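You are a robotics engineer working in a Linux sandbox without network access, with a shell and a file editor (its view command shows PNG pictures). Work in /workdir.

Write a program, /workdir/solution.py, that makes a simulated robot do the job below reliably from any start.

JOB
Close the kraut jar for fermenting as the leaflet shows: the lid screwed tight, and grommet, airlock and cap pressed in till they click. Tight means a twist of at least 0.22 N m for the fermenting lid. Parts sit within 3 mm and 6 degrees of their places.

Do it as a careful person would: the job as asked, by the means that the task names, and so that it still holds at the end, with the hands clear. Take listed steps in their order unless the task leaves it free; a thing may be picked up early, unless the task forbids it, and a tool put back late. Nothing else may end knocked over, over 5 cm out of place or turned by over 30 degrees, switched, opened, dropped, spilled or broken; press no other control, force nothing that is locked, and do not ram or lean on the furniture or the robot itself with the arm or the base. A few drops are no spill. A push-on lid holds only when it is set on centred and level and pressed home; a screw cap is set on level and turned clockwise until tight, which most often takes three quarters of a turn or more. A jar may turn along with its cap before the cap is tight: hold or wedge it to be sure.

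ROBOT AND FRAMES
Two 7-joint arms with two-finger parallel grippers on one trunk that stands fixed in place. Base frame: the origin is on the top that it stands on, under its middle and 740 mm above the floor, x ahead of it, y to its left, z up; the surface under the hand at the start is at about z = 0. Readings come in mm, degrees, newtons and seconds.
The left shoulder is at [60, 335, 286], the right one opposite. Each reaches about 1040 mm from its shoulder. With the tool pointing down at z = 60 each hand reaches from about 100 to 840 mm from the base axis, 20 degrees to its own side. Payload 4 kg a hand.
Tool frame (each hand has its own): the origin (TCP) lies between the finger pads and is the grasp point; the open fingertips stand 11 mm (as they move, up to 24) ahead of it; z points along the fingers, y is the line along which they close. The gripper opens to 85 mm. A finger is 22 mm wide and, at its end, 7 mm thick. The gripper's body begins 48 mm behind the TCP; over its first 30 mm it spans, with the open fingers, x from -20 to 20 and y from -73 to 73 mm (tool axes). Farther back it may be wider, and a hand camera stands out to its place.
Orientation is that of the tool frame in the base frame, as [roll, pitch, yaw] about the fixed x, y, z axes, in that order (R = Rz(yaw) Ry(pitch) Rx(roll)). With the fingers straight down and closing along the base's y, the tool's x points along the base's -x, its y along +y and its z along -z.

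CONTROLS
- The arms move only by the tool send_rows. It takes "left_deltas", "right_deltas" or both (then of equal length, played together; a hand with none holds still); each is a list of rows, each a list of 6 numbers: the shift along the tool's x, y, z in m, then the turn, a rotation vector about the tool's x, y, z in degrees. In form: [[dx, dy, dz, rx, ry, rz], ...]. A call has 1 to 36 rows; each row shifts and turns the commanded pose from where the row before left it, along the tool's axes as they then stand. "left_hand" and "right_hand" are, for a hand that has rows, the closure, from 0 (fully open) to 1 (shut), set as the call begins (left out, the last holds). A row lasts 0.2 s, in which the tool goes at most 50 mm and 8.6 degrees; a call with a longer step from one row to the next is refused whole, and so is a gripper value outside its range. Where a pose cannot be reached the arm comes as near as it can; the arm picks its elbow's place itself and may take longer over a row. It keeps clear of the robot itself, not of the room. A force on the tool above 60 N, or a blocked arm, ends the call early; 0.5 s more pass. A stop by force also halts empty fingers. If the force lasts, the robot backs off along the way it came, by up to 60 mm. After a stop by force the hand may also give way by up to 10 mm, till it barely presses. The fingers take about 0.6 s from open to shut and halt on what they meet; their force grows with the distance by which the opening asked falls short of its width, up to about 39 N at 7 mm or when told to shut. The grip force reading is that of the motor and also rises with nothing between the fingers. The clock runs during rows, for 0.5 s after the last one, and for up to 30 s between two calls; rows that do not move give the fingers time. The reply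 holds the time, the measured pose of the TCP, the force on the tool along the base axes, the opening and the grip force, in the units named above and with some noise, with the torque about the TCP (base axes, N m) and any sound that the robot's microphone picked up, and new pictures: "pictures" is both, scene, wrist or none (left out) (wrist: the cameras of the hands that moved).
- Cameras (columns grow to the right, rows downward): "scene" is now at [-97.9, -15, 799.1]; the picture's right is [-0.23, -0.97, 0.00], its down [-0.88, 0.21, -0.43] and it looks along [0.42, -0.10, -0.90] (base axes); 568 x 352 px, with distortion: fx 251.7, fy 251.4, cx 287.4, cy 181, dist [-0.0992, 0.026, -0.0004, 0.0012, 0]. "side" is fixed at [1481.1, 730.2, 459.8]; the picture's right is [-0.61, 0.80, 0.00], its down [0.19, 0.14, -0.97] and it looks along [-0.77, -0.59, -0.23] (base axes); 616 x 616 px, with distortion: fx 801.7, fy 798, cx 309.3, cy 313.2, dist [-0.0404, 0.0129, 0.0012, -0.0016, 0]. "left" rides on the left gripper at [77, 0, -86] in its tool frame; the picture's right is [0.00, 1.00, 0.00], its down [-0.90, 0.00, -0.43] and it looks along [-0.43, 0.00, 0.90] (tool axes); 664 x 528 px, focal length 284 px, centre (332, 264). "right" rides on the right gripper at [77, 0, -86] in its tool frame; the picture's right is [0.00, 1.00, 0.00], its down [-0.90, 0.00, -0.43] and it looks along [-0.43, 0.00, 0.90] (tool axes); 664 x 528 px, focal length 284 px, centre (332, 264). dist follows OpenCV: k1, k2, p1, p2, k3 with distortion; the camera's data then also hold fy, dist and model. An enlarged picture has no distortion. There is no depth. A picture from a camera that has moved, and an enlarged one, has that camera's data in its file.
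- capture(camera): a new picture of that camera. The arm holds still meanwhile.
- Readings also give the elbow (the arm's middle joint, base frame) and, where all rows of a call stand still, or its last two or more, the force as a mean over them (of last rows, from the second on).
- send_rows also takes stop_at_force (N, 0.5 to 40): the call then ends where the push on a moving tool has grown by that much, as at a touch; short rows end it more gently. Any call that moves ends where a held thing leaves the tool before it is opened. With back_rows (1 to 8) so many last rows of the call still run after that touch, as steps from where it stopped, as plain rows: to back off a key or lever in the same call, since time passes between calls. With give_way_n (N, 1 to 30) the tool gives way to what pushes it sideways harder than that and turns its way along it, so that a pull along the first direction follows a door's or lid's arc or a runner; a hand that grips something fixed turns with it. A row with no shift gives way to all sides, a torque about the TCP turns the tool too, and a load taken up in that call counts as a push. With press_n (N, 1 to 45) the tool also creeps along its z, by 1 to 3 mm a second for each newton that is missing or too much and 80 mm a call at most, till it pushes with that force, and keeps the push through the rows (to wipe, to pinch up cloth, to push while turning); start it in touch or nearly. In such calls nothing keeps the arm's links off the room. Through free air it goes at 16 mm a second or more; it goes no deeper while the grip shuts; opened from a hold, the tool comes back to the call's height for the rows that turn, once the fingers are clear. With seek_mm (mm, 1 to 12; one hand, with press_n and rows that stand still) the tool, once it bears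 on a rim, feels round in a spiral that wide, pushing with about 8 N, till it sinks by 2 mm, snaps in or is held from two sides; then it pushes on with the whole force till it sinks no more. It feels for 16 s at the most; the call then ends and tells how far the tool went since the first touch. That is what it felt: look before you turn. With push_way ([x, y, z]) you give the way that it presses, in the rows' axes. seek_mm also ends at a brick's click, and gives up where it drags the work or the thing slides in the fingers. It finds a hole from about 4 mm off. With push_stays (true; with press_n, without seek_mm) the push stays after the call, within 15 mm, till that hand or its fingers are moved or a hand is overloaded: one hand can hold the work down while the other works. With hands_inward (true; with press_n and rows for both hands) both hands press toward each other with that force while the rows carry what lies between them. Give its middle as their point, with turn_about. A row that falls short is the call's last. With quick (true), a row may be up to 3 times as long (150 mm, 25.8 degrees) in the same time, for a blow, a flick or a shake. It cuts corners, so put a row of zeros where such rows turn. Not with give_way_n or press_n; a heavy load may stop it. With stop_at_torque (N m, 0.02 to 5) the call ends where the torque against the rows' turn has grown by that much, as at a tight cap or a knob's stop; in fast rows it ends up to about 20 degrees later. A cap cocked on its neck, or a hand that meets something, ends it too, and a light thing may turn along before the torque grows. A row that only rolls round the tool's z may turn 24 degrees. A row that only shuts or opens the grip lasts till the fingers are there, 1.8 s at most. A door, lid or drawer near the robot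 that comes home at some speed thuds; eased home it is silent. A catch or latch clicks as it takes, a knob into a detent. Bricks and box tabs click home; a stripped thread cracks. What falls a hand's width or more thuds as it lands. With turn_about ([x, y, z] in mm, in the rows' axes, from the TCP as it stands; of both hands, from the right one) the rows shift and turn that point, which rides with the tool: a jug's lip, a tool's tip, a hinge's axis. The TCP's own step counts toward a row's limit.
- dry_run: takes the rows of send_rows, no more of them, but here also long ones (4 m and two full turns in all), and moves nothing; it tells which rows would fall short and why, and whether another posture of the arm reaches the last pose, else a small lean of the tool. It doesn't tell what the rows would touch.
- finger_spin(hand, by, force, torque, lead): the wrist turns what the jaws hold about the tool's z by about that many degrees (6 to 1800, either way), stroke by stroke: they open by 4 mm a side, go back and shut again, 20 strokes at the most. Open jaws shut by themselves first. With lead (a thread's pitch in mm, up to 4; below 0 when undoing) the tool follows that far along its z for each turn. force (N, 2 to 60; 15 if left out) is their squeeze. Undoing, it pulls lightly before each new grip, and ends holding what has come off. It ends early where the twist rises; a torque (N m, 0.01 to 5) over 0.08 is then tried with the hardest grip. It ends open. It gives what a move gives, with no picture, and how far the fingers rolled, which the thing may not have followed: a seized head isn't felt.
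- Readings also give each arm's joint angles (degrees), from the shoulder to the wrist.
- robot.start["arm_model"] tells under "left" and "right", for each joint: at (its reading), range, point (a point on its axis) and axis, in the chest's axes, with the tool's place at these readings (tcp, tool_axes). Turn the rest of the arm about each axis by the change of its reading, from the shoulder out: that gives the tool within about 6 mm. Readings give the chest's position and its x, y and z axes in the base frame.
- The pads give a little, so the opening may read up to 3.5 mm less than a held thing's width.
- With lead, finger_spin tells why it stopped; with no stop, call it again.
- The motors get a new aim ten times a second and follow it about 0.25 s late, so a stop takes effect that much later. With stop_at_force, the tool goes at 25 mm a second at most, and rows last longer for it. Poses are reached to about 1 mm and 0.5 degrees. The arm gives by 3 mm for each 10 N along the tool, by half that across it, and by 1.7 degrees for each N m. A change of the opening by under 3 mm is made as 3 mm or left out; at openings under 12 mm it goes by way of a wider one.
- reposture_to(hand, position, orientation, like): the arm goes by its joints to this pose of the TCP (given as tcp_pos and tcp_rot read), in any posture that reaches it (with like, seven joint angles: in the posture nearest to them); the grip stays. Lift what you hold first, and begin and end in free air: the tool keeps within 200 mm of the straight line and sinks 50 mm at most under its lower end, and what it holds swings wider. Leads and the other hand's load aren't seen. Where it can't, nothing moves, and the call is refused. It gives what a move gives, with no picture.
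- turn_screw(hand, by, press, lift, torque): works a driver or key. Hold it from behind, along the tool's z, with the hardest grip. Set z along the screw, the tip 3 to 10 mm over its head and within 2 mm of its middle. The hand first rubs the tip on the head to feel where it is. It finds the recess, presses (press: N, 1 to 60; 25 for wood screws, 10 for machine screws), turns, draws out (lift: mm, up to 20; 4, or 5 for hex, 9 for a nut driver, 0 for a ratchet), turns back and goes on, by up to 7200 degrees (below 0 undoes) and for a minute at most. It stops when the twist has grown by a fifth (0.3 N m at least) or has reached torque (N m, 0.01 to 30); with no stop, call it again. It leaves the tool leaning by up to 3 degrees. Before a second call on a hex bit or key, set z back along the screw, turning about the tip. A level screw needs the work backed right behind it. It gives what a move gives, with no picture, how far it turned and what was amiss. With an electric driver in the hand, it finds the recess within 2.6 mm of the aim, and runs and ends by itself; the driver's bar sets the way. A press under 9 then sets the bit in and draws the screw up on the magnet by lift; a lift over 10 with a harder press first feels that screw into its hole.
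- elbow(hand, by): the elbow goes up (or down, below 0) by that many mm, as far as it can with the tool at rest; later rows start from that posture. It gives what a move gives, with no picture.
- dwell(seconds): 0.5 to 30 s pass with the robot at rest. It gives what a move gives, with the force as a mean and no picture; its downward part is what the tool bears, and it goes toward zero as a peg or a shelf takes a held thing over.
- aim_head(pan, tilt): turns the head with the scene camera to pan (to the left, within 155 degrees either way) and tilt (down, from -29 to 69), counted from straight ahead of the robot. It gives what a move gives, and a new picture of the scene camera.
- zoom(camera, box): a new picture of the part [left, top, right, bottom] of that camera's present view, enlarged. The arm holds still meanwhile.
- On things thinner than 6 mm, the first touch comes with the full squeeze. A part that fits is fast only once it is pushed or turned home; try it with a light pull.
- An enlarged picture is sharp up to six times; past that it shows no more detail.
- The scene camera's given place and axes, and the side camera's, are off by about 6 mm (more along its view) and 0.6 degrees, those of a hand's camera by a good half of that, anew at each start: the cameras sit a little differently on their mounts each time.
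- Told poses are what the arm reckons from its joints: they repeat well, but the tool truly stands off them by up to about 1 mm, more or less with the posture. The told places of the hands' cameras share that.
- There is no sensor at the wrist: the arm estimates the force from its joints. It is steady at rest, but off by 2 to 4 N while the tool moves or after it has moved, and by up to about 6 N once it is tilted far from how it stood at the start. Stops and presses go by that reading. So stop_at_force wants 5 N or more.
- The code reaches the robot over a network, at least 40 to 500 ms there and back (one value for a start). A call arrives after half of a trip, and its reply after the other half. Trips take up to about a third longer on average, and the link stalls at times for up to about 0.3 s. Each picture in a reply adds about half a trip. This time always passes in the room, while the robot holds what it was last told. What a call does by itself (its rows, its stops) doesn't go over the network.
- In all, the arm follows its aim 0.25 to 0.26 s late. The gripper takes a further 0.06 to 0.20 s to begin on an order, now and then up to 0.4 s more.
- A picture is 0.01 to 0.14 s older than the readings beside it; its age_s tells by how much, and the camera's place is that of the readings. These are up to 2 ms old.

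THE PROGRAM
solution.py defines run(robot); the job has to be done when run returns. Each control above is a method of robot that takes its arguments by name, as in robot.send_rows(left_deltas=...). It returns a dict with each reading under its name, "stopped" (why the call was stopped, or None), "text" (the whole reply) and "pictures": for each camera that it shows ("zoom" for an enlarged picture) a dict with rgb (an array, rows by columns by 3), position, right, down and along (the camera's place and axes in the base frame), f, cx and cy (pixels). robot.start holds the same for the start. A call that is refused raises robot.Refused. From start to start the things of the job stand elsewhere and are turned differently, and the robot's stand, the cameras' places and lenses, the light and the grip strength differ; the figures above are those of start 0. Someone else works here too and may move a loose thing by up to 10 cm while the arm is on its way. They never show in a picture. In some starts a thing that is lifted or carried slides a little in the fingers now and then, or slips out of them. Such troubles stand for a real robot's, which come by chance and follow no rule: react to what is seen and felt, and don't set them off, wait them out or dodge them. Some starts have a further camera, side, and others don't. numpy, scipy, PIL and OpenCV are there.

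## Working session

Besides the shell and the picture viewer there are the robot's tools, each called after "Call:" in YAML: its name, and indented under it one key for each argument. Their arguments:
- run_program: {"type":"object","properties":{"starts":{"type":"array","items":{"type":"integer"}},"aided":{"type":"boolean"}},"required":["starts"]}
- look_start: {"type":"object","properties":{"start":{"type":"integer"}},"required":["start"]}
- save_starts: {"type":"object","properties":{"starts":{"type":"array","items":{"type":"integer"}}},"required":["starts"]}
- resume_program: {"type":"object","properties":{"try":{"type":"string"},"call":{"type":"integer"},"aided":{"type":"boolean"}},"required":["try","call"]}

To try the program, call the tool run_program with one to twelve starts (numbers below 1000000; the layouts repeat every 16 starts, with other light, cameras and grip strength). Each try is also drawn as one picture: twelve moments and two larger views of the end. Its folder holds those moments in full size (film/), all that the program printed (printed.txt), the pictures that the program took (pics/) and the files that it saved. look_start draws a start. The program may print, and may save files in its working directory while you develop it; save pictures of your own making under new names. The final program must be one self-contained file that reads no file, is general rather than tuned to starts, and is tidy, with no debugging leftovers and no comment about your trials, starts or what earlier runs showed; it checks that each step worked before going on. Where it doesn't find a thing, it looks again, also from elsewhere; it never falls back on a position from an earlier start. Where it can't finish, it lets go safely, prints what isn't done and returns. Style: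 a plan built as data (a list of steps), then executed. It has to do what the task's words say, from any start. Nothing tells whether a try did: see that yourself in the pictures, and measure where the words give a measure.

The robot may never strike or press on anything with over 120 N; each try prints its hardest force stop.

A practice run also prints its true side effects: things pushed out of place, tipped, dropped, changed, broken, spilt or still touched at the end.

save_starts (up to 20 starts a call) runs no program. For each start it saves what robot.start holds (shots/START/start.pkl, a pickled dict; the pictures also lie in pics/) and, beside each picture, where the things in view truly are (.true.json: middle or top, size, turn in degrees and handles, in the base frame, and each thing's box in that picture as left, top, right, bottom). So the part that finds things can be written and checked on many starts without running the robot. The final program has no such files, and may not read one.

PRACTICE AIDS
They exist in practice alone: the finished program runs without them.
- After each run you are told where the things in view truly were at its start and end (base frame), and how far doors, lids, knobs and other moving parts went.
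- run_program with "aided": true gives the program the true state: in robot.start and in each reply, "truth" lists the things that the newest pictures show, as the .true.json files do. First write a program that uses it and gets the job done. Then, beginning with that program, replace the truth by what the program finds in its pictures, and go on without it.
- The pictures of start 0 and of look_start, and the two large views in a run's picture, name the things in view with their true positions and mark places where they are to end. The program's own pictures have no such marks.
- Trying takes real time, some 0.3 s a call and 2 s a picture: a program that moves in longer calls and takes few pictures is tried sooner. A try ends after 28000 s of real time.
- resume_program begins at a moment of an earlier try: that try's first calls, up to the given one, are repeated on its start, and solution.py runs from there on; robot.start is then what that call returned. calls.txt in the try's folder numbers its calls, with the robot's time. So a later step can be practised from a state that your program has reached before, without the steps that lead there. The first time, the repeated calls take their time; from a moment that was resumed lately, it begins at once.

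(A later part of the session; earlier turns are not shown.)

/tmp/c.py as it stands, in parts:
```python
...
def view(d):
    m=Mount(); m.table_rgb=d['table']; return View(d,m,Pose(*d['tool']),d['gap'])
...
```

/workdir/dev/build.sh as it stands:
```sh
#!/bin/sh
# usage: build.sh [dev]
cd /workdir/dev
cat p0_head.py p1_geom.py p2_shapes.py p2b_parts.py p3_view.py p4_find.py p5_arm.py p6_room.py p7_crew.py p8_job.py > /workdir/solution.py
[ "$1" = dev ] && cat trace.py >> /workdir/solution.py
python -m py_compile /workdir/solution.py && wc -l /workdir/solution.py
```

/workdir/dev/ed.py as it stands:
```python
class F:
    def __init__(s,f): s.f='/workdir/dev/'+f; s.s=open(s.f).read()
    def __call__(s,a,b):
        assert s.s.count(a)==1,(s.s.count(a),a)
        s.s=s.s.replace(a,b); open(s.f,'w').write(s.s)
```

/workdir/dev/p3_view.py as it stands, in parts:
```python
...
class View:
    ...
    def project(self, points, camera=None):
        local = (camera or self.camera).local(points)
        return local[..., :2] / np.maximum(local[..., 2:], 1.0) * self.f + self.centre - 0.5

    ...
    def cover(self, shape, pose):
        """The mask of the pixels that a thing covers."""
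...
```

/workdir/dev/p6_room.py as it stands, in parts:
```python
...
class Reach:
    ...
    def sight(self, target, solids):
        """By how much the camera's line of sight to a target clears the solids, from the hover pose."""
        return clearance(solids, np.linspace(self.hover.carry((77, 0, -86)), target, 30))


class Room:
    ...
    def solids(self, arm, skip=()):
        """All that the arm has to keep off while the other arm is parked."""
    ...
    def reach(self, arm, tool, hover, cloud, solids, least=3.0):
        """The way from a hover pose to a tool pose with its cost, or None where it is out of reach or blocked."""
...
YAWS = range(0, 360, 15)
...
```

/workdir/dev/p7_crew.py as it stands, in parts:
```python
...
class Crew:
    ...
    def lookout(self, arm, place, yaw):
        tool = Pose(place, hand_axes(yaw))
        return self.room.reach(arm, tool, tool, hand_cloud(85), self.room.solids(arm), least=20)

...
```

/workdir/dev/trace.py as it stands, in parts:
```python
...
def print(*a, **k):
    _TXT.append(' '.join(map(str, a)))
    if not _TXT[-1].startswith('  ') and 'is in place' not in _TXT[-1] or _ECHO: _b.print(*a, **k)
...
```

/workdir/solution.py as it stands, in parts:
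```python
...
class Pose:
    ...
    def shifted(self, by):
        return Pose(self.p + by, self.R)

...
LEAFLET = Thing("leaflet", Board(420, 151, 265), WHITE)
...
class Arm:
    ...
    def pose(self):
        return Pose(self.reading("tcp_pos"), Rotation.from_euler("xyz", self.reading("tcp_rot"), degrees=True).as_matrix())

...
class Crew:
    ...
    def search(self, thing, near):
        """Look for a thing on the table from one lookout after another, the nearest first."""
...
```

Call:
run_program:
  starts: [148,500052,132,500084,500036,144,14,97,143,500002,130,500068]
  aided: true

```text
start 148: the program ran to its end; ended at 26 s after 7 calls; force stops 0; side effects: none; picture: runs/059_start148/film.png
truly, at the start (base frame, mm): stemmed press plate middle [537.0, 110.0, 20.0], turned -8.0 degrees; stoneware weight middle [622.0, 31.0, 13.0], turned 27.0 degrees; lip seal middle [630.0, -179.0, 6.0], turned -48.0 degrees; airlock bell middle [426.0, 138.0, 16.0], turned 64.0 degrees; fermenting lid middle [802.0, -106.0, 19.0], turned 118.0 degrees; rubber grommet middle [320.0, -18.0, 10.0], turned 119.0 degrees; airlock cup middle [384.0, -180.0, 19.0], turned -20.0 degrees; airlock cap middle [151.0, -4.0, 7.0], turned 41.0 degrees; square kraut jar middle [438.0, -60.0, 68.0], turned 180.0 degrees; airlock block middle [278.0, -110.0, 12.0], turned 180.0 degrees; fermenting jar leaflet middle [660.0, -374.0, 133.0], turned -179.0 degrees
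truly, at the end (base frame, mm): stemmed press plate middle [537.0, 110.0, 20.0], turned -8.0 degrees; stoneware weight middle [622.0, 31.0, 13.0], turned 27.0 degrees; lip seal middle [630.0, -179.0, 6.0], turned -48.0 degrees; airlock bell middle [426.0, 138.0, 16.0], turned 64.0 degrees; fermenting lid middle [802.0, -106.0, 19.0], turned 118.0 degrees; rubber grommet middle [320.0, -18.0, 10.0], turned 119.0 degrees; airlock cup middle [384.0, -180.0, 19.0], turned -20.0 degrees; airlock cap middle [151.0, -4.0, 7.0], turned 41.0 degrees; airlock block middle [278.0, -110.0, 12.0], turned 180.0 degrees; square kraut jar middle [438.0, -60.0, 68.0], turned 180.0 degrees
[] 26.1 [array([ 12., -10.,   2.,  98.,   0.,  92.,  -1.]), array([ 10., -10.,  -0.,  98.,  -0.,  91.,   0.])]

start 500052: the program ran to its end; ended at 26 s after 7 calls; force stops 0; side effects: none; picture: runs/059_start500052/film.png
truly, at the start (base frame, mm): stemmed press plate middle [537.0, 110.0, 20.0], turned -8.0 degrees; stoneware weight middle [622.0, 31.0, 13.0], turned 27.0 degrees; lip seal middle [630.0, -179.0, 6.0], turned -48.0 degrees; airlock bell middle [426.0, 138.0, 16.0], turned 64.0 degrees; fermenting lid middle [802.0, -106.0, 19.0], turned 118.0 degrees; rubber grommet middle [320.0, -18.0, 10.0], turned 119.0 degrees; airlock cup middle [384.0, -180.0, 19.0], turned -20.0 degrees; airlock cap middle [151.0, -4.0, 7.0], turned 41.0 degrees; square kraut jar middle [438.0, -60.0, 68.0], turned 180.0 degrees; airlock block middle [278.0, -110.0, 12.0], turned 180.0 degrees; fermenting jar leaflet middle [660.0, -374.0, 133.0], turned -179.0 degrees
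truly, at the end (base frame, mm): stemmed press plate middle [537.0, 110.0, 20.0], turned -8.0 degrees; stoneware weight middle [622.0, 31.0, 13.0], turned 27.0 degrees; lip seal middle [630.0, -179.0, 6.0], turned -48.0 degrees; airlock bell middle [426.0, 138.0, 16.0], turned 64.0 degrees; fermenting lid middle [802.0, -106.0, 19.0], turned 118.0 degrees; rubber grommet middle [320.0, -18.0, 10.0], turned 119.0 degrees; airlock cup middle [384.0, -180.0, 19.0], turned -20.0 degrees; airlock cap middle [151.0, -4.0, 7.0], turned 41.0 degrees; airlock block middle [278.0, -110.0, 12.0], turned 180.0 degrees; square kraut jar middle [438.0, -60.0, 68.0], turned 180.0 degrees
[] 25.8 [array([ 10., -10.,  -0.,  98.,   0.,  92.,   0.]), array([  9., -10.,  -0.,  98.,  -0.,  92.,   0.])]

start 132: the program ran to its end; ended at 27 s after 9 calls; force stops 0; side effects: none; picture: runs/059_start132/film.png
truly, at the start (base frame, mm): stemmed press plate middle [537.0, 110.0, 20.0], turned -8.0 degrees; stoneware weight middle [622.0, 31.0, 13.0], turned 27.0 degrees; lip seal middle [630.0, -179.0, 6.0], turned -48.0 degrees; airlock bell middle [426.0, 138.0, 16.0], turned 64.0 degrees; fermenting lid middle [802.0, -106.0, 19.0], turned 118.0 degrees; rubber grommet middle [320.0, -18.0, 10.0], turned 119.0 degrees; airlock cup middle [384.0, -180.0, 19.0], turned -20.0 degrees; airlock cap middle [151.0, -4.0, 7.0], turned 41.0 degrees; fermenting jar leaflet middle [660.0, -374.0, 133.0], turned -179.0 degrees; square kraut jar middle [438.0, -60.0, 68.0], turned 180.0 degrees; airlock block middle [278.0, -110.0, 12.0], turned 180.0 degrees
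truly, at the end (base frame, mm): stemmed press plate middle [537.0, 110.0, 20.0], turned -8.0 degrees; stoneware weight middle [622.0, 31.0, 13.0], turned 27.0 degrees; lip seal middle [630.0, -179.0, 6.0], turned -48.0 degrees; airlock bell middle [426.0, 138.0, 16.0], turned 64.0 degrees; fermenting lid middle [802.0, -106.0, 19.0], turned 118.0 degrees; rubber grommet middle [320.0, -18.0, 10.0], turned 119.0 degrees; airlock cup middle [384.0, -180.0, 19.0], turned -20.0 degrees; airlock cap middle [151.0, -4.0, 7.0], turned 41.0 degrees; airlock block middle [278.0, -110.0, 12.0], turned 180.0 degrees; square kraut jar middle [438.0, -60.0, 68.0], turned 180.0 degrees
[] 26.6 [array([ 11., -10.,   1.,  98.,   0.,  91.,   0.]), array([ 10., -10.,  -0.,  98.,   0.,  92.,  -0.])]

start 500084: the program ran to its end; ended at 24 s after 7 calls; force stops 0; side effects: none; picture: runs/059_start500084/film.png
truly, at the start (base frame, mm): stemmed press plate middle [537.0, 110.0, 20.0], turned -8.0 degrees; stoneware weight middle [622.0, 31.0, 13.0], turned 27.0 degrees; lip seal middle [630.0, -179.0, 6.0], turned -48.0 degrees; airlock bell middle [426.0, 138.0, 16.0], turned 64.0 degrees; fermenting lid middle [802.0, -106.0, 19.0], turned 118.0 degrees; rubber grommet middle [320.0, -18.0, 10.0], turned 119.0 degrees; airlock cup middle [384.0, -180.0, 19.0], turned -20.0 degrees; airlock cap middle [151.0, -4.0, 7.0], turned 41.0 degrees; fermenting jar leaflet middle [660.0, -374.0, 133.0], turned -179.0 degrees; square kraut jar middle [438.0, -60.0, 68.0], turned 180.0 degrees; airlock block middle [278.0, -110.0, 12.0], turned 180.0 degrees
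truly, at the end (base frame, mm): stemmed press plate middle [537.0, 110.0, 20.0], turned -8.0 degrees; stoneware weight middle [622.0, 31.0, 13.0], turned 27.0 degrees; lip seal middle [630.0, -179.0, 6.0], turned -48.0 degrees; airlock bell middle [426.0, 138.0, 16.0], turned 64.0 degrees; fermenting lid middle [802.0, -106.0, 19.0], turned 118.0 degrees; rubber grommet middle [320.0, -18.0, 10.0], turned 119.0 degrees; airlock cup middle [384.0, -180.0, 19.0], turned -20.0 degrees; airlock cap middle [151.0, -4.0, 7.0], turned 41.0 degrees; airlock block middle [278.0, -110.0, 12.0], turned 180.0 degrees; square kraut jar middle [438.0, -60.0, 68.0], turned 180.0 degrees
[] 24.4 [array([ 10., -10.,  -0.,  98.,  -0.,  92.,   0.]), array([  9., -10.,  -0.,  98.,  -0.,  92.,   0.])]

start 500036: the program ran to its end; ended at 27 s after 9 calls; force stops 0; side effects: none; picture: runs/059_start500036/film.png
truly, at the start (base frame, mm): stemmed press plate middle [537.0, 110.0, 20.0], turned -8.0 degrees; stoneware weight middle [622.0, 31.0, 13.0], turned 27.0 degrees; lip seal middle [630.0, -179.0, 6.0], turned -48.0 degrees; airlock bell middle [426.0, 138.0, 16.0], turned 64.0 degrees; fermenting lid middle [802.0, -106.0, 19.0], turned 118.0 degrees; rubber grommet middle [320.0, -18.0, 10.0], turned 119.0 degrees; airlock cup middle [384.0, -180.0, 19.0], turned -20.0 degrees; airlock cap middle [151.0, -4.0, 7.0], turned 41.0 degrees; square kraut jar middle [438.0, -60.0, 68.0], turned 180.0 degrees; fermenting jar leaflet middle [660.0, -374.0, 133.0], turned -179.0 degrees; airlock block middle [278.0, -110.0, 12.0], turned 180.0 degrees
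truly, at the end (base frame, mm): stemmed press plate middle [537.0, 110.0, 20.0], turned -8.0 degrees; stoneware weight middle [622.0, 31.0, 13.0], turned 27.0 degrees; lip seal middle [630.0, -179.0, 6.0], turned -48.0 degrees; airlock bell middle [426.0, 138.0, 16.0], turned 64.0 degrees; fermenting lid middle [802.0, -106.0, 19.0], turned 118.0 degrees; rubber grommet middle [320.0, -18.0, 10.0], turned 119.0 degrees; airlock cup middle [384.0, -180.0, 19.0], turned -20.0 degrees; airlock cap middle [151.0, -4.0, 7.0], turned 41.0 degrees; airlock block middle [278.0, -110.0, 12.0], turned 180.0 degrees; square kraut jar middle [438.0, -60.0, 68.0], turned 180.0 degrees
[] 26.9 [array([11., -9.,  1., 98.,  0., 92., -0.]), array([ 12., -10.,   2.,  98.,   0.,  92.,  -0.])]

start 144: the program ran to its end; ended at 27 s after 9 calls; force stops 0; side effects: none; picture: runs/059_start144/film.png
truly, at the start (base frame, mm): stemmed press plate middle [653.0, 164.0, 20.0], turned -170.0 degrees; stoneware weight middle [666.0, -51.0, 13.0], turned -132.0 degrees; lip seal middle [470.0, -209.0, 6.0], turned 5.0 degrees; airlock bell middle [284.0, -23.0, 16.0], turned -47.0 degrees; fermenting lid middle [547.0, -61.0, 19.0], turned 113.0 degrees; rubber grommet middle [29.0, -151.0, 10.0], turned -166.0 degrees; airlock cup middle [479.0, 106.0, 19.0], turned 65.0 degrees; airlock cap middle [180.0, 49.0, 7.0], turned -87.0 degrees; square kraut jar middle [388.0, -60.0, 68.0], turned 180.0 degrees; fermenting jar leaflet middle [576.0, -380.0, 133.0], turned 177.0 degrees; airlock block middle [228.0, -110.0, 12.0], turned 180.0 degrees
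truly, at the end (base frame, mm): stemmed press plate middle [653.0, 164.0, 20.0], turned -170.0 degrees; stoneware weight middle [666.0, -51.0, 13.0], turned -132.0 degrees; lip seal middle [470.0, -209.0, 6.0], turned 5.0 degrees; airlock bell middle [284.0, -23.0, 16.0], turned -47.0 degrees; fermenting lid middle [547.0, -61.0, 19.0], turned 113.0 degrees; rubber grommet middle [29.0, -151.0, 10.0], turned -166.0 degrees; airlock cup middle [479.0, 106.0, 19.0], turned 65.0 degrees; airlock cap middle [180.0, 49.0, 7.0], turned -87.0 degrees; square kraut jar middle [388.0, -60.0, 68.0], turned 180.0 degrees; fermenting jar leaflet middle [576.0, -380.0, 133.0], turned 177.0 degrees; airlock block middle [228.0, -110.0, 12.0], turned 180.0 degrees
[] 27.3 [array([12., -9.,  1., 98.,  0., 92., -0.]), array([ 11., -10.,   1.,  98.,   0.,  92.,  -0.])]

start 14: the program ran to its end; ended at 26 s after 8 calls; force stops 0; side effects: none; picture: runs/059_start14/film.png
truly, at the start (base frame, mm): stemmed press plate middle [620.0, -36.0, 20.0], turned 2.0 degrees; stoneware weight middle [304.0, 61.0, 13.0], turned 65.0 degrees; lip seal middle [565.0, 182.0, 6.0], turned 5.0 degrees; airlock bell middle [198.0, -37.0, 16.0], turned 165.0 degrees; fermenting lid middle [787.0, -192.0, 19.0], turned 149.0 degrees; rubber grommet middle [367.0, -142.0, 10.0], turned -101.0 degrees; airlock cup middle [458.0, 74.0, 19.0], turned 142.0 degrees; airlock cap middle [91.0, -73.0, 7.0], turned 170.0 degrees; fermenting jar leaflet middle [550.0, -376.0, 133.0], turned -180.0 degrees; square kraut jar middle [388.0, -60.0, 68.0], turned 180.0 degrees; airlock block middle [228.0, -110.0, 12.0], turned 180.0 degrees
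truly, at the end (base frame, mm): stemmed press plate middle [620.0, -36.0, 20.0], turned 2.0 degrees; stoneware weight middle [304.0, 61.0, 13.0], turned 65.0 degrees; lip seal middle [565.0, 182.0, 6.0], turned 5.0 degrees; airlock bell middle [198.0, -37.0, 16.0], turned 165.0 degrees; fermenting lid middle [787.0, -192.0, 19.0], turned 149.0 degrees; rubber grommet middle [367.0, -142.0, 10.0], turned -101.0 degrees; airlock cup middle [458.0, 74.0, 19.0], turned 142.0 degrees; airlock cap middle [91.0, -73.0, 7.0], turned 170.0 degrees; fermenting jar leaflet middle [550.0, -376.0, 133.0], turned -180.0 degrees; square kraut jar middle [388.0, -60.0, 68.0], turned 180.0 degrees; airlock block middle [228.0, -110.0, 12.0], turned 180.0 degrees
[] 26.0 [array([ 13., -10.,   2.,  98.,   0.,  92.,  -1.]), array([ 12., -10.,   1.,  98.,   0.,  92.,  -0.])]

start 97: the program ran to its end; ended at 31 s after 12 calls; force stops 0; side effects: none; picture: runs/059_start97/film.png
truly, at the start (base frame, mm): stemmed press plate middle [340.0, 56.0, 20.0], turned -13.0 degrees; stoneware weight middle [661.0, -137.0, 13.0], turned -99.0 degrees; lip seal middle [500.0, -100.0, 6.0], turned -97.0 degrees; airlock bell middle [422.0, -159.0, 16.0], turned -86.0 degrees; fermenting lid middle [543.0, 99.0, 19.0], turned -13.0 degrees; rubber grommet middle [190.0, -6.0, 10.0], turned -88.0 degrees; airlock cup middle [256.0, -43.0, 19.0], turned -64.0 degrees; airlock cap middle [110.0, 119.0, 7.0], turned -154.0 degrees; fermenting jar leaflet middle [646.0, -382.0, 133.0], turned -179.0 degrees; square kraut jar middle [388.0, -60.0, 68.0], turned 180.0 degrees; airlock block middle [228.0, -110.0, 12.0], turned 180.0 degrees
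truly, at the end (base frame, mm): stemmed press plate middle [340.0, 56.0, 20.0], turned -13.0 degrees; stoneware weight middle [661.0, -137.0, 13.0], turned -99.0 degrees; lip seal middle [500.0, -100.0, 6.0], turned -97.0 degrees; airlock bell middle [422.0, -159.0, 16.0], turned -86.0 degrees; fermenting lid middle [543.0, 99.0, 19.0], turned -13.0 degrees; rubber grommet middle [190.0, -6.0, 10.0], turned -88.0 degrees; airlock cup middle [256.0, -43.0, 19.0], turned -64.0 degrees; airlock cap middle [110.0, 119.0, 7.0], turned -154.0 degrees; square kraut jar middle [388.0, -60.0, 68.0], turned 180.0 degrees; airlock block middle [228.0, -110.0, 12.0], turned 180.0 degrees
[] 30.7 [array([ 11., -10.,   0.,  98.,   0.,  91.,  -0.]), array([ 12., -10.,   1.,  98.,   0.,  92.,  -0.])]

start 143: the program ran to its end; ended at 31 s after 12 calls; force stops 0; side effects: none; picture: runs/059_start143/film.png
truly, at the start (base frame, mm): stemmed press plate middle [274.0, 81.0, 20.0], turned -86.0 degrees; stoneware weight middle [460.0, 66.0, 13.0], turned 168.0 degrees; lip seal middle [568.0, -48.0, 6.0], turned -157.0 degrees; airlock bell middle [344.0, 27.0, 16.0], turned -165.0 degrees; fermenting lid middle [639.0, 99.0, 19.0], turned -28.0 degrees; rubber grommet middle [279.0, -287.0, 10.0], turned 126.0 degrees; airlock cup middle [182.0, 11.0, 19.0], turned 163.0 degrees; airlock cap middle [349.0, -214.0, 7.0], turned -102.0 degrees; square kraut jar middle [388.0, -60.0, 68.0], turned 180.0 degrees; airlock block middle [228.0, -110.0, 12.0], turned 180.0 degrees; fermenting jar leaflet middle [704.0, -371.0, 133.0], turned -178.0 degrees
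truly, at the end (base frame, mm): stemmed press plate middle [274.0, 81.0, 20.0], turned -86.0 degrees; stoneware weight middle [460.0, 66.0, 13.0], turned 168.0 degrees; lip seal middle [568.0, -48.0, 6.0], turned -157.0 degrees; airlock bell middle [344.0, 27.0, 16.0], turned -165.0 degrees; fermenting lid middle [639.0, 99.0, 19.0], turned -28.0 degrees; rubber grommet middle [279.0, -287.0, 10.0], turned 126.0 degrees; airlock cup middle [182.0, 11.0, 19.0], turned 163.0 degrees; airlock cap middle [349.0, -214.0, 7.0], turned -102.0 degrees; square kraut jar middle [388.0, -60.0, 68.0], turned 180.0 degrees; airlock block middle [228.0, -110.0, 12.0], turned 180.0 degrees
[] 30.5 [array([ 12., -10.,   2.,  98.,   0.,  92.,  -0.]), array([ 11., -10.,   1.,  98.,  -0.,  91.,   0.])]

start 500002: the program ran to its end; ended at 28 s after 9 calls; force stops 0; side effects: none; picture: runs/059_start500002/film.png
truly, at the start (base frame, mm): stemmed press plate middle [156.0, -2.0, 20.0], turned -41.0 degrees; stoneware weight middle [255.0, -212.0, 13.0], turned -164.0 degrees; lip seal middle [392.0, 104.0, 6.0], turned 79.0 degrees; airlock bell middle [363.0, -13.0, 16.0], turned 103.0 degrees; fermenting lid middle [167.0, 173.0, 19.0], turned -111.0 degrees; rubber grommet middle [614.0, -91.0, 10.0], turned 88.0 degrees; airlock cup middle [662.0, -370.0, 19.0], turned 147.0 degrees; airlock cap middle [516.0, -11.0, 7.0], turned -49.0 degrees; fermenting jar leaflet middle [447.0, 310.0, 133.0], turned -44.0 degrees; square kraut jar middle [404.0, -107.0, 68.0], turned -45.0 degrees; airlock block middle [553.0, -185.0, 12.0], turned -45.0 degrees
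truly, at the end (base frame, mm): stemmed press plate middle [156.0, -2.0, 20.0], turned -41.0 degrees; stoneware weight middle [255.0, -212.0, 13.0], turned -164.0 degrees; lip seal middle [392.0, 104.0, 6.0], turned 79.0 degrees; airlock bell middle [363.0, -13.0, 16.0], turned 103.0 degrees; fermenting lid middle [167.0, 173.0, 19.0], turned -111.0 degrees; rubber grommet middle [614.0, -91.0, 10.0], turned 88.0 degrees; airlock cup middle [662.0, -370.0, 19.0], turned 147.0 degrees; airlock cap middle [516.0, -11.0, 7.0], turned -49.0 degrees; fermenting jar leaflet middle [447.0, 310.0, 133.0], turned -44.0 degrees; square kraut jar middle [404.0, -107.0, 68.0], turned -45.0 degrees
[] 28.2 [array([12., -9.,  1., 98.,  0., 92., -0.]), array([ 13., -10.,   2.,  98.,   0.,  92.,  -0.])]

start 130: the program ran to its end; ended at 29 s after 10 calls; force stops 0; side effects: none; picture: runs/059_start130/film.png
truly, at the start (base frame, mm): stemmed press plate middle [156.0, -2.0, 20.0], turned -41.0 degrees; stoneware weight middle [255.0, -212.0, 13.0], turned -164.0 degrees; lip seal middle [392.0, 104.0, 6.0], turned 79.0 degrees; airlock bell middle [363.0, -13.0, 16.0], turned 103.0 degrees; fermenting lid middle [167.0, 173.0, 19.0], turned -111.0 degrees; rubber grommet middle [614.0, -91.0, 10.0], turned 88.0 degrees; airlock cup middle [662.0, -370.0, 19.0], turned 147.0 degrees; airlock cap middle [516.0, -11.0, 7.0], turned -49.0 degrees; square kraut jar middle [404.0, -107.0, 68.0], turned -45.0 degrees; fermenting jar leaflet middle [447.0, 310.0, 133.0], turned -44.0 degrees; airlock block middle [553.0, -185.0, 12.0], turned -45.0 degrees
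truly, at the end (base frame, mm): stemmed press plate middle [156.0, -2.0, 20.0], turned -41.0 degrees; stoneware weight middle [255.0, -212.0, 13.0], turned -164.0 degrees; lip seal middle [392.0, 104.0, 6.0], turned 79.0 degrees; airlock bell middle [363.0, -13.0, 16.0], turned 103.0 degrees; fermenting lid middle [167.0, 173.0, 19.0], turned -111.0 degrees; rubber grommet middle [614.0, -91.0, 10.0], turned 88.0 degrees; airlock cup middle [662.0, -370.0, 19.0], turned 147.0 degrees; airlock cap middle [516.0, -11.0, 7.0], turned -49.0 degrees; fermenting jar leaflet middle [447.0, 310.0, 133.0], turned -44.0 degrees; square kraut jar middle [404.0, -107.0, 68.0], turned -45.0 degrees
[] 29.1 [array([10., -9., -0., 98., -0., 92., -0.]), array([ 10., -10.,   0.,  98.,   0.,  92.,   0.])]

start 500068: the program ran to its end; ended at 24 s after 8 calls; force stops 0; side effects: none; picture: runs/059_start500068/film.png
truly, at the start (base frame, mm): stemmed press plate middle [537.0, 110.0, 20.0], turned -8.0 degrees; stoneware weight middle [622.0, 31.0, 13.0], turned 27.0 degrees; lip seal middle [630.0, -179.0, 6.0], turned -48.0 degrees; airlock bell middle [426.0, 138.0, 16.0], turned 64.0 degrees; fermenting lid middle [802.0, -106.0, 19.0], turned 118.0 degrees; rubber grommet middle [320.0, -18.0, 10.0], turned 119.0 degrees; airlock cup middle [384.0, -180.0, 19.0], turned -20.0 degrees; airlock cap middle [151.0, -4.0, 7.0], turned 41.0 degrees; fermenting jar leaflet middle [660.0, -374.0, 133.0], turned -179.0 degrees; square kraut jar middle [438.0, -60.0, 68.0], turned 180.0 degrees; airlock block middle [278.0, -110.0, 12.0], turned 180.0 degrees
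truly, at the end (base frame, mm): stemmed press plate middle [537.0, 110.0, 20.0], turned -8.0 degrees; stoneware weight middle [622.0, 31.0, 13.0], turned 27.0 degrees; lip seal middle [630.0, -179.0, 6.0], turned -48.0 degrees; airlock bell middle [426.0, 138.0, 16.0], turned 64.0 degrees; fermenting lid middle [802.0, -106.0, 19.0], turned 118.0 degrees; rubber grommet middle [320.0, -18.0, 10.0], turned 119.0 degrees; airlock cup middle [384.0, -180.0, 19.0], turned -20.0 degrees; airlock cap middle [151.0, -4.0, 7.0], turned 41.0 degrees; airlock block middle [278.0, -110.0, 12.0], turned 180.0 degrees; square kraut jar middle [438.0, -60.0, 68.0], turned 180.0 degrees
[] 23.5 [array([13., -9.,  2., 98.,  0., 92., -1.]), array([ 10., -10.,   0.,  98.,   0.,  92.,   0.])]
```

```bash
cd /workdir/dev; ./build.sh; cat p4_find.py; python3 - <<'E'
import ast,collections,re
src=open('/workdir/solution.py').read(); t=ast.parse(src)
used=collections.Counter()
for n in ast.walk(t):
    if isinstance(n,ast.Name) and isinstance(n.ctx,ast.Load): used[n.id]+=1
    if isinstance(n,ast.Attribute) and isinstance(n.ctx,ast.Load): used[n.attr]+=1
defs=set()
for n in ast.walk(t):
    if isinstance(n,(ast.FunctionDef,ast.ClassDef)): defs.add(n.name)
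    if isinstance(n,ast.Name) and isinstance(n.ctx,ast.Store): defs.add(n.id)
    if isinstance(n,ast.Attribute) and isinstance(n.ctx,ast.Store): defs.add(n.attr)
    if isinstance(n,ast.alias): defs.add(n.asname or n.name)
print('unused',sorted(d for d in defs if not used[d] and not d.startswith('__')))
for f in ast.walk(t):
    if isinstance(f,ast.FunctionDef):
        loads={n.id for n in ast.walk(f) if isinstance(n,ast.Name) and isinstance(n.ctx,ast.Load)}
        st={n.id for n in ast.walk(f) if isinstance(n,ast.Name) and isinstance(n.ctx,ast.Store)}|{a.arg for a in f.args.args}
        u=st-loads-{'_','self'}
        if u: print(f.name,u)
print('long',[(i+1,len(l)) for i,l in enumerate(src.split('\n')) if len(l)>125])
print([l for l in src.split('\n') if re.search(r'\b(start \d|trial|earlier run|debug|TODO|truth)',l,re.I)])
E
```

```text
1926 /workdir/solution.py


# ----------------------------------------------------------------------------- finding things

@dataclass
class Sighting:
    view: View
    pose: Pose
    score: float


def stands(pose):
    return pose.z[2] > 0.9


def lies(pose):
    return abs(pose.z[2]) <= 0.9


def share_in_view(view, shape, pose, screens=()):
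    outline = shape.outline(pose.local(view.camera.p))[0]
    return len(visible_edges(view, shape, pose, screens)[0]) / max(len(outline), 1)


def match(view, thing, pose, screens=()):
    """From 0 to 1: how well the picture shows the thing at that pose, by its edges and its colour."""
    if share_in_view(view, thing.shape, pose, screens) < 0.4:
        return 0.0
    support = edge_support(view, thing.shape, pose, screens)
    skin = pose.carry(thing.shape.skin)
    pixels = view.project(skin[in_sight(view, skin, [(thing.shape, pose), *screens])]).round().astype(int)
    share = view.coloured(thing.colour)[pixels[:, 1], pixels[:, 0]].sum() / max(len(pixels), 1)
    return support * float(np.interp(share, (0.05, 0.4), (0.85 if thing.dark_hole else 0.0, 1.0)))


def on_table(places):
    distances = np.hypot(places[..., 0], places[..., 1])
    return (distances > 62) & (distances < 1150) & (places[..., 0] > -150)


def blobs(view, mask, z, least, most):
    """The patches of a mask that would cover between least and most mm^2 at the height z: (place, patch)."""
    count, labels, stats, centres = cv2.connectedComponentsWithStats(mask.astype(np.uint8))
    places = view.on_level(centres, z)
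    depths = view.camera.local(places)[:, 2]
    areas = stats[:, 4] * (depths / view.f) ** 2 * depths / np.linalg.norm(places - view.camera.p, axis=1)
    good = (areas > least) & (areas < most) & (stats[:, 4] > 5) & on_table(places) & view.shows(places)
    return [(places[i], labels == i) for i in sorted(np.flatnonzero(good[1:]) + 1, key=lambda i: -areas[i])]


def likely_places(view, thing, ignore):
    """Where patches of the thing's colour, or dark spots like its hole, lie in a picture."""
    shape = thing.shape
    plan = np.pi * shape.radius ** 2
    mask = cv2.morphologyEx((view.coloured(thing.colour) & ~ignore).astype(np.uint8), cv2.MORPH_OPEN, np.ones((2, 2)))
    found = blobs(view, mask, shape.height / 2, 0.12 * plan, 2 * plan + 4 * shape.radius * shape.height)[:6]
    if thing.dark_hole:
        value = view.hsv[..., 2]
        size = int(28 * view.scale(view.on_level(view.size / 2, 0))) | 1
        dark = value < 0.72 * cv2.morphologyEx(value, cv2.MORPH_CLOSE, np.ones((size + 4, size + 4)))
        for place, _ in blobs(view, dark & ~ignore, shape.height, 30, 260):
            around = np.median(view.sample(view.project(place + ring(14, 0)[0])[None], view.hsv)[0], 0)
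            if 10 < around[0] < 36 and around[2] > 0.55:
                found.append((place, None))
    return found


def first_guesses(view, thing, place, patch, tilt):
    """The resting poses at a place that are worth fitting."""
    shape = thing.shape
    if isinstance(shape, Prism):
        return [shape.resting(place, 0, yaw) for yaw in (0, 22, 45, 68)]
    if tilt % 180 == 0:
        return [shape.resting(place, tilt)]
    if patch is None:
        return []
    rated = []
    for yaw in range(0, 360, 18):
        pose = shape.resting(place, tilt, yaw)
        cover = cv2.moments(view.cover(shape, pose).astype(np.uint8))
        if cover["m00"]:
            pose = pose.shifted(place - view.on_level(vec(cover["m10"], cover["m01"]) / cover["m00"], place[2]))
            cover = view.cover(shape, pose)
            rated.append((np.count_nonzero(cover & patch) / np.count_nonzero(cover | patch), yaw, pose))
    rated.sort(key=lambda entry: -entry[0])
    opposite = [entry for entry in rated if abs(wrap(entry[1] - rated[0][1])) > 120]
    return [pose for overlap, _, pose in rated[:1] + opposite[:1] if overlap > 0.35]


def settle(views, shape, pose, reach, screens=()):
    """Fit a resting thing: it may shift over its support and turn about the upright."""
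    turns = isinstance(shape, Prism) or abs(pose.z[2]) < 0.99
    pose = slide_to_edges(views, shape, pose, LEVEL, reach, screens)
    return fit_pose(views, shape, pose, (3, 3, 0, 0, 0, 10 if turns else 0), (3, 2, 1.2, 0.7, 0.4), screens)


def sightings(view, thing, tilts, ignore, near=None, within=np.inf):
    """All places in one picture where the thing seems to rest, the best first."""
    found = []
    for place, patch in likely_places(view, thing, ignore):
        if near is not None and np.hypot(*(place - near)[:2]) > within:
            continue
        for tilt in tilts:
            for guess in first_guesses(view, thing, place, patch, tilt):
                if share_in_view(view, thing.shape, guess) > 0.6:
                    pose = settle([view], thing.shape, guess, 5 if patch is None else 6 + thing.shape.radius / 4)
                    found.append(Sighting(view, pose, match(view, thing, pose)))
    return sorted((s for s in found if s.score > 0.5), key=lambda s: -s.score)


def agreed(found, shape):
    """Of sightings from several pictures, those of the one place that has the most support: one per picture."""
    middles = np.array([s.pose.carry(shape.middle) for s in found]).reshape(-1, 3)
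    groups = []
    for middle in middles:
        close = [s for s, other in zip(found, middles) if np.linalg.norm(other - middle) < 22]
        groups.append(list({id(s.view): s for s in sorted(close, key=lambda s: s.score)}.values()))
    return max(groups, key=lambda group: sum((s.score - 0.45) ** 2 for s in group), default=[])


def best_rest(views, thing, guesses, reach, screens=()):
    """How well the best of some resting poses suits the pictures, and that pose. A lying one is also tried end for end."""
    shape, fits = thing.shape, []
    turned = [(guess.nudged(vec(0, 0, 0, 0, 0, 180), shape.belly), 0.04) for guess in guesses if lies(guess)]
    for guess, doubt in [(guess, 0.0) for guess in guesses] + turned:
        pose = settle(views, shape, guess, reach, screens)
        fits.append((np.mean([match(view, thing, pose, screens) for view in views]) - doubt, pose))
    return max(fits, key=lambda fit: fit[0])


def best_fit(thing, group):
    """How well the best resting pose suits all pictures of a group of sightings, and that pose."""
    views, guesses = list(dict.fromkeys(s.view for s in group)), []
    for s in sorted(group, key=lambda s: -s.score):
        if all(angle_between(s.pose.z, guess.z) > 25 for guess in guesses):
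            guesses.append(s.pose)
    return best_rest(views, thing, guesses, 6)


def fit_raised(views, shape, pose, screens, play=3.0, reach=5.0):
    """Fit a part on the jar, where it may also stand high or lean."""
    pose = slide_to_edges(views, shape, pose, LEVEL, reach, screens)
    return fit_pose(views, shape, pose, (2, 2, play, 1.5 * play, 1.5 * play, 0), (play,) + FINE, screens)


def fit_in_hand(view, part, held):
    """A held part's pose in the tool frame, and how well it matches. Between the pads it may have slid or tipped,
    and rubber is squashed."""
    tool, shape, soft = view.tool, part.shape, part.grip.squashes > 0

    def squashed(extra=0.0):
        return tool @ Pose(R=np.diag([1, min(1, view.gap / part.grip.width - 0.02) + extra if soft else 1, 1]))

    def moved(start, x):
        return start.nudged(x[:6], start.local(vec(0, 0, 12)))

    fits, shifted, loose = [], (2, 0.5, 1, 0.03, 0.03, 0.03, 0.02), (2, 0.5, 2, 2, 5, 2, 0.02)
    guesses = [(0, 0, shifted), (0, 0, loose)] + [(tip, 16, loose) for tip in (0, 6, -6, 14, -14, 25, -25, 40, -40)]
    for tip, reach, spread in guesses:
        start = moved(held, vec(0, 0, 0, 0, tip, 0))
        if reach:
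            shift = slide_to_edges([view], shape, squashed() @ start, tool.R.T[::2], reach).p - (squashed() @ start).p
            start = start.shifted(shift @ tool.R)
        (pose,), x = fit_edges([(view, shape)], lambda x: [squashed(x[6]) @ moved(start, x)], spread, FINE)
        score = (match(view, part, pose) + edge_support(view, shape, pose)) / 2
        fits.append((score - 0.002 * (abs(tip) + reach), moved(start, x)))
        if fits[-1][0] > 0.78:
            break
    return max(fits, key=lambda fit: fit[0])


def jar_place(views):
    """The middle of the largest patch of kraut, or None."""
    places = []
    for view in views:
        mask = cv2.morphologyEx(view.coloured(JAR.colour).astype(np.uint8), cv2.MORPH_OPEN, np.ones((3, 3)))
        patches = blobs(view, mask, 65, 2500, 22000)
        if patches:
            places.append(min(patches, key=lambda found: np.median(view.hsv[found[1], 0]))[0])
    return np.median(places, 0) * [1, 1, 0] if places else None


def fit_jar(views, place):
    """The jar's pose from several pictures at once, as its glass shows too many edges for one."""
    shape = JAR.shape
    guesses = [slide_to_edges(views, shape, shape.resting(place, 0, yaw), LEVEL, 16) for yaw in range(0, 90, 10)]
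    pose = max(guesses, key=lambda guess: sum(edge_votes(v, shape, guess, np.zeros((1, 3)), 1.2, ()) for v in views))
    return fit_pose(views, shape, pose, (2, 2, 0, 0, 0, 5), (1.5, 1.2, 0.8, 0.6, 0.4, 0.4))


def find_leaflet(views, jar):
    """The leaflet's pose, or None: a white board that faces the jar, with bare table round its foot."""
    board = LEAFLET.shape
    inner = vec(board.radius, board.depth, board.height) * [(x, h, h) for x in np.linspace(-0.92, 0.92, 7)
                                                           for h in (0.06, 0.3, 0.6, 0.9)]
    outer = np.array([(x, -18, 0) for x in np.linspace(-200, 200, 7)] + [(x, y, 0) for x in (-230, 230) for y in (0, 25)])
    whites = [cv2.blur(view.coloured(WHITE).astype(np.float32), (7, 7)) for view in views]

    def best(grid):
        along = np.c_[np.cos(np.radians(grid[:, 2])), np.sin(np.radians(grid[:, 2])), 0 * grid[:, 2]]
        axes = np.stack([along, np.cross(UP, along), np.tile(UP, (len(grid), 1))], 1)
        means = []
        for probes in (inner, outer):
            points = probes @ axes + (grid * [1, 1, 0])[:, None]
            total, weight = 0.0, 0.0
            for view, white in zip(views, whites):
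                pixels = view.project(points)
                seen = ((pixels > 0) & (pixels < view.size * [1, 1 if view.tool is None else 0.6])).all(-1)
                total, weight = total + view.sample(pixels, white) * seen, weight + seen
            means.append(((total + 0.15) / (weight + 0.3)).mean(1))
        scores = means[0] - means[1]
        return grid[scores.argmax()], scores.max()

    coarse = np.mgrid[-100:1000:20, -700:700:20, -50:51:10].reshape(3, -1).T.astype(float)
    away = coarse[:, :2] - jar[:2]
    coarse[:, 2] += np.degrees(np.arctan2(away[:, 1], away[:, 0])) - 90
    coarse = coarse[np.abs(np.linalg.norm(away, axis=1) - 370) < 230]
    rough = max((best(part) for part in np.array_split(coarse, 8)), key=lambda found: found[1])[0]
    (x, y, yaw), score = best(rough + np.mgrid[-30:31:5, -30:31:5, -10:11:2].reshape(3, -1).T)
    if score < 0.4:
        return None
    return fit_pose(views, board, Pose((x, y, 0), turn(UP * yaw)), (15, 15, 0, 0, 0, 3), (14, 10, 7, 5))


def calibrate(mount, groups):
    """Set a hand camera's mount so that its sightings of each standing thing meet in one place.
    What they leave open, such as a turn about the tool's axis, stays as it is told."""
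    marks = []
    for index, (shape, group) in enumerate(groups):
        for s in group:
            if s.view.mount is mount and share_in_view(s.view, shape, s.pose) > 0.9:
                middle = fit_pose([s.view], shape, s.pose, (3, 3, 5, 0, 0, 0), (1.5, 1, 0.6, 0.4)).carry(shape.middle)
                seen = s.view.camera.local(middle)
                marks.append((index, s.view, s.pose.carry(shape.middle), seen[:2] / seen[2]))
    starts = {index: middle for index, _, middle, _ in marks}

    def misses(x):
        mount.error = x[:6]
        moves = x[6:].reshape(-1, 2)
        seen = [(view.camera.local(starts[index] + vec(*moves[index], 0)), ray) for index, view, _, ray in marks]
        off = np.ravel([at[:2] - ray * at[2] for at, ray in seen]) / 0.3
        return np.r_[0.5 * np.arcsinh(off), x[:6] / (2.5, 2.5, 5, 0.3, 0.3, 0.3), x[6:] / 100]

    mount.error = least_squares(misses, np.zeros(6 + 2 * len(groups))).x[:6]
unused ['_', 'run']
blobs {'count'}
contours {'eye'}
hides {'eye'}
resting {'tilt'}
long [(392, 127), (1137, 130), (1335, 128), (1448, 131), (1504, 126)]
[]
```

```bash
cd /workdir/dev; for n in 392 1137 1335 1448 1504; do sed -n "$((n-1)),$((n+1))p" ../solution.py; echo --; done
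```

```text
        faces = shape.faces
        for face in self.project(faces, camera) if isinstance(faces, np.ndarray) else [self.project(f, camera) for f in faces]:
            cv2.fillConvexPoly(mask, np.round(np.clip(face, -4000, 4000) * 8).astype(np.int32), 1, shift=3)
--
        flange = np.array([tool.p - 145 * tool.z for tool in tools])
        links = np.vstack([a + share * (b - a) for a, b, start in ((shoulder, elbow, 0.45), (elbow, wrist, 0), (wrist, flange, 0))
                           for share in np.linspace(start, 1, 6)])
--
        for shift in (0 * UP, UP * 60, inward * 80 + UP * 40, inward * 160 + UP * 80, inward * 260 + UP * 100):
            left = [reach for arm in arms or self.arms for yaw in YAWS[::2] if (reach := self.lookout(arm, place + shift, yaw))]
            left = [reach for reach in left if target is None or reach.sight(target, self.room.solids(reach.arm)) > 3]
--
            if other is not thing:
                mask |= cv2.dilate(view.cover(other.shape, pose).astype(np.uint8), np.ones((5, 5) if other is LEAFLET else (1, 1)))
        return mask > 0
--
            score, sight = match(view, thing, fit, screens), unit(fit.p - view.camera.p) * [1, 1, 0]
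            fit = fit.shifted(0.7 * (sight @ sight) * ((pose.p - fit.p) @ sight) * sight)  # a flat view tells little of depth
        else:
--
```

```bash
cd /workdir/dev; python3 - <<'E'
from ed import F
r=F('p3_view.py')
r('''        faces = shape.faces
        for face in self.project(faces, camera) if isinstance(faces, np.ndarray) else [self.project(f, camera) for f in faces]:
''','''        if isinstance(shape.faces, np.ndarray):
            faces = self.project(shape.faces, camera)
        else:
            faces = [self.project(face, camera) for face in shape.faces]
        for face in faces:
''')
r=F('p4_find.py')
r("    count, labels, stats, centres =","    _, labels, stats, centres =")
r=F('p6_room.py')
r('''        links = np.vstack([a + share * (b - a) for a, b, start in ((shoulder, elbow, 0.45), (elbow, wrist, 0), (wrist, flange, 0))
                           for share in np.linspace(start, 1, 6)])
''','''        spans = (shoulder, elbow, 0.45), (elbow, wrist, 0), (wrist, flange, 0)
        links = np.vstack([a + share * (b - a) for a, b, start in spans for share in np.linspace(start, 1, 6)])
''')
r=F('p7_crew.py')
r('''            left = [reach for arm in arms or self.arms for yaw in YAWS[::2] if (reach := self.lookout(arm, place + shift, yaw))]
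            left = [reach for reach in left if target is None or reach.sight(target, self.room.solids(reach.arm)) > 3]
''','''            left = [self.lookout(arm, place + shift, yaw) for arm in arms or self.arms for yaw in YAWS[::2]]
            left = [reach for reach in filter(None, left)
                    if target is None or reach.sight(target, self.room.solids(reach.arm)) > 3]
''')
r('''                mask |= cv2.dilate(view.cover(other.shape, pose).astype(np.uint8), np.ones((5, 5) if other is LEAFLET else (1, 1)))
''','''                border = np.ones((5, 5) if other is LEAFLET else (1, 1))
                mask |= cv2.dilate(view.cover(other.shape, pose).astype(np.uint8), border)
''')
r('''            fit = fit.shifted(0.7 * (sight @ sight) * ((pose.p - fit.p) @ sight) * sight)  # a flat view tells little of depth
''','''            # A flat view tells little of depth, so along it the fit is mostly set aside.
            fit = fit.shifted(0.7 * (sight @ sight) * ((pose.p - fit.p) @ sight) * sight)
''')
r=F('p8_job.py')
r('''        for arm in sorted(self.arms, key=lambda arm: arm is not self.active):
            for action in ([self.set_down] if arm.part else []) + [self.park]:
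                try:
                    action(arm)
                except (Setback, self.refusal) as setback:
                    print(setback)
''','''        for arm in sorted(self.arms, key=lambda arm: arm is not self.active):
            for _ in range(2):
                if arm.part is not None:
                    self.try_to(self.set_down, arm)
                self.try_to(self.park, arm)

    def try_to(self, action, arm):
        try:
            action(arm)
        except (Setback, self.refusal) as setback:
            print(setback)
''')
r('''    except (Setback, Stuck, robot.Refused) as trouble:
        print(trouble)
''','''    except Exception as trouble:  # whatever ends the job, the hands still have to come clear
        print(f"giving up: {trouble}")
''')
E
./build.sh; cp -r /workdir/dev/p[0-8]*_*.py /tmp/; mkdir -p good060; cp p[0-8]*_*.py good060/; sed -n 1,22p ../solution.py; tail -52 ../solution.py; grep -n "#" ../solution.py | grep -v "# ------"; md5sum ../solution.py
```

```text
1937 /workdir/solution.py
"""Close the kraut jar: plate, weight, seal, lid, grommet, airlock cup, bell and cap, in the leaflet's order.

Lengths are in mm, angles in degrees and forces in N. Things are found by colour and measured by fitting their
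outlines to the edges in the pictures. The list PLAN near the end holds the steps that run() carries out.
"""

import heapq
from dataclasses import dataclass, replace
from functools import cached_property
from itertools import product
from typing import Callable

import cv2
import numpy as np
from scipy.optimize import least_squares
from scipy.spatial.transform import Rotation

# ----------------------------------------------------------------------------- geometry

UP = np.array([0.0, 0.0, 1.0])


            reply = self.link.call("finger_spin", hand=arm.side, by=720, force=30, torque=torque, lead=self.PITCH)
            self.screwed += self.PITCH * reply["fingers rolled"] / 360
            self.fast = "rose to the torque" in str(reply["stopped"])
            if not self.fast or self.screwed > step.rests - step.home - 1:
                break
        arm.aim = arm.pose
        if self.fast:
            self.room.where[part].p[2] = step.home
        arm.way_out = arm.aim.shifted(UP * 50)
        arm.open_to(part.grip.width + 14)
        arm.back_out()

    def clear_hands(self):
        """Put down what is still held, and take both arms away from the work."""
        for arm in sorted(self.arms, key=lambda arm: arm is not self.active):
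            for _ in range(2):
                if arm.part is not None:
                    self.try_to(self.set_down, arm)
                self.try_to(self.park, arm)

    def try_to(self, action, arm):
        try:
            action(arm)
        except (Setback, self.refusal) as setback:
            print(setback)


SEAT_PLATE = Step(PLATE, JAR, mouth=135, rests=85, home=85, fasten=Job.centre, play=1.2, stray=12)
PLAN = [
    SEAT_PLATE,
    Step(WEIGHT, PLATE, mouth=135, rests=89, home=89, tips_above=131, play=14),
    SEAT_PLATE,  # the weight may shift the plate as it lands
    Step(SEAL, JAR, mouth=135, rests=132.5, home=126, fasten=Job.press_home, press_gap=67),
    replace(SEAT_PLATE, play=2.0),  # and so may the press on the seal
    Step(LID, SEAL, mouth=138, rests=128, home=122, fasten=Job.screw_tight, let_go_at=131),
    Step(GROMMET, LID, mouth=160, rests=151, home=150, fasten=Job.press_home, tips_above=160.5, clicks=True, seek=4),
    Step(CUP, GROMMET, mouth=170, rests=151.5, home=150, fasten=Job.press_home, press_gap=25, clicks=True, seek=4),
    Step(BELL, CUP, mouth=220, rests=185, home=185, tips_above=222),
    Step(CAP, CUP, mouth=220, rests=211.5, home=210.5, fasten=Job.press_home, clicks=True),
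]


def run(robot):
    job, left = Job(robot), list(PLAN)
    try:
        job.get_ready()
        while left and job.carry_out(left[0]):
            print(f"the {left.pop(0).part.name} is in place")
    except Exception as trouble:  # whatever ends the job, the hands still have to come clear
        print(f"giving up: {trouble}")
    job.clear_hands()
    print("not done: " + ", ".join(step.part.name for step in left) if left else "the jar is closed")
882:    GIVE = 0.6    # mm by which the aim lies deeper than the tool for each newton that it presses
883:    SPLAY = 0.25  # the share of a downward push that the yielding joints turn outward
1095:        # Walls may stand close outside the shoulders, and shelves hang above the elbows.
1509:            # A flat view tells little of depth, so along it the fit is mostly set aside.
1563:    mouth: float              # the top of all that is already on the jar
1564:    rests: float              # where the part comes to rest by itself
1565:    home: float               # where it has to end
1566:    fasten: Callable = None   # what brings it from the one to the other
1567:    tips_above: float = 0.0   # the fingertips stay above this, and the part drops the rest of the way
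1568:    let_go_at: float = 0.0    # so it does from this height, where the arm would jolt the jar by landing it
1569:    press_gap: float = 0.0    # the opening with which the fingertips press on its top
1571:    seek: float = 0.0         # how widely it may feel about for its hole
1572:    play: float = 4.0         # how far off the axis it may end
1573:    stray: float = 4.0        # farther off than this, it is taken up and put on again
1581:    PITCH = 4.0  # of the jar's thread
1637:    # ---- taking
1717:    # ---- putting
1794:    # ---- checking and making fast
1917:    SEAT_PLATE,  # the weight may shift the plate as it lands
1919:    replace(SEAT_PLATE, play=2.0),  # and so may the press on the seal
1934:    except Exception as trouble:  # whatever ends the job, the hands still have to come clear
10a63c2d13c3317dc89e3fa2535aca91  ../solution.py
```

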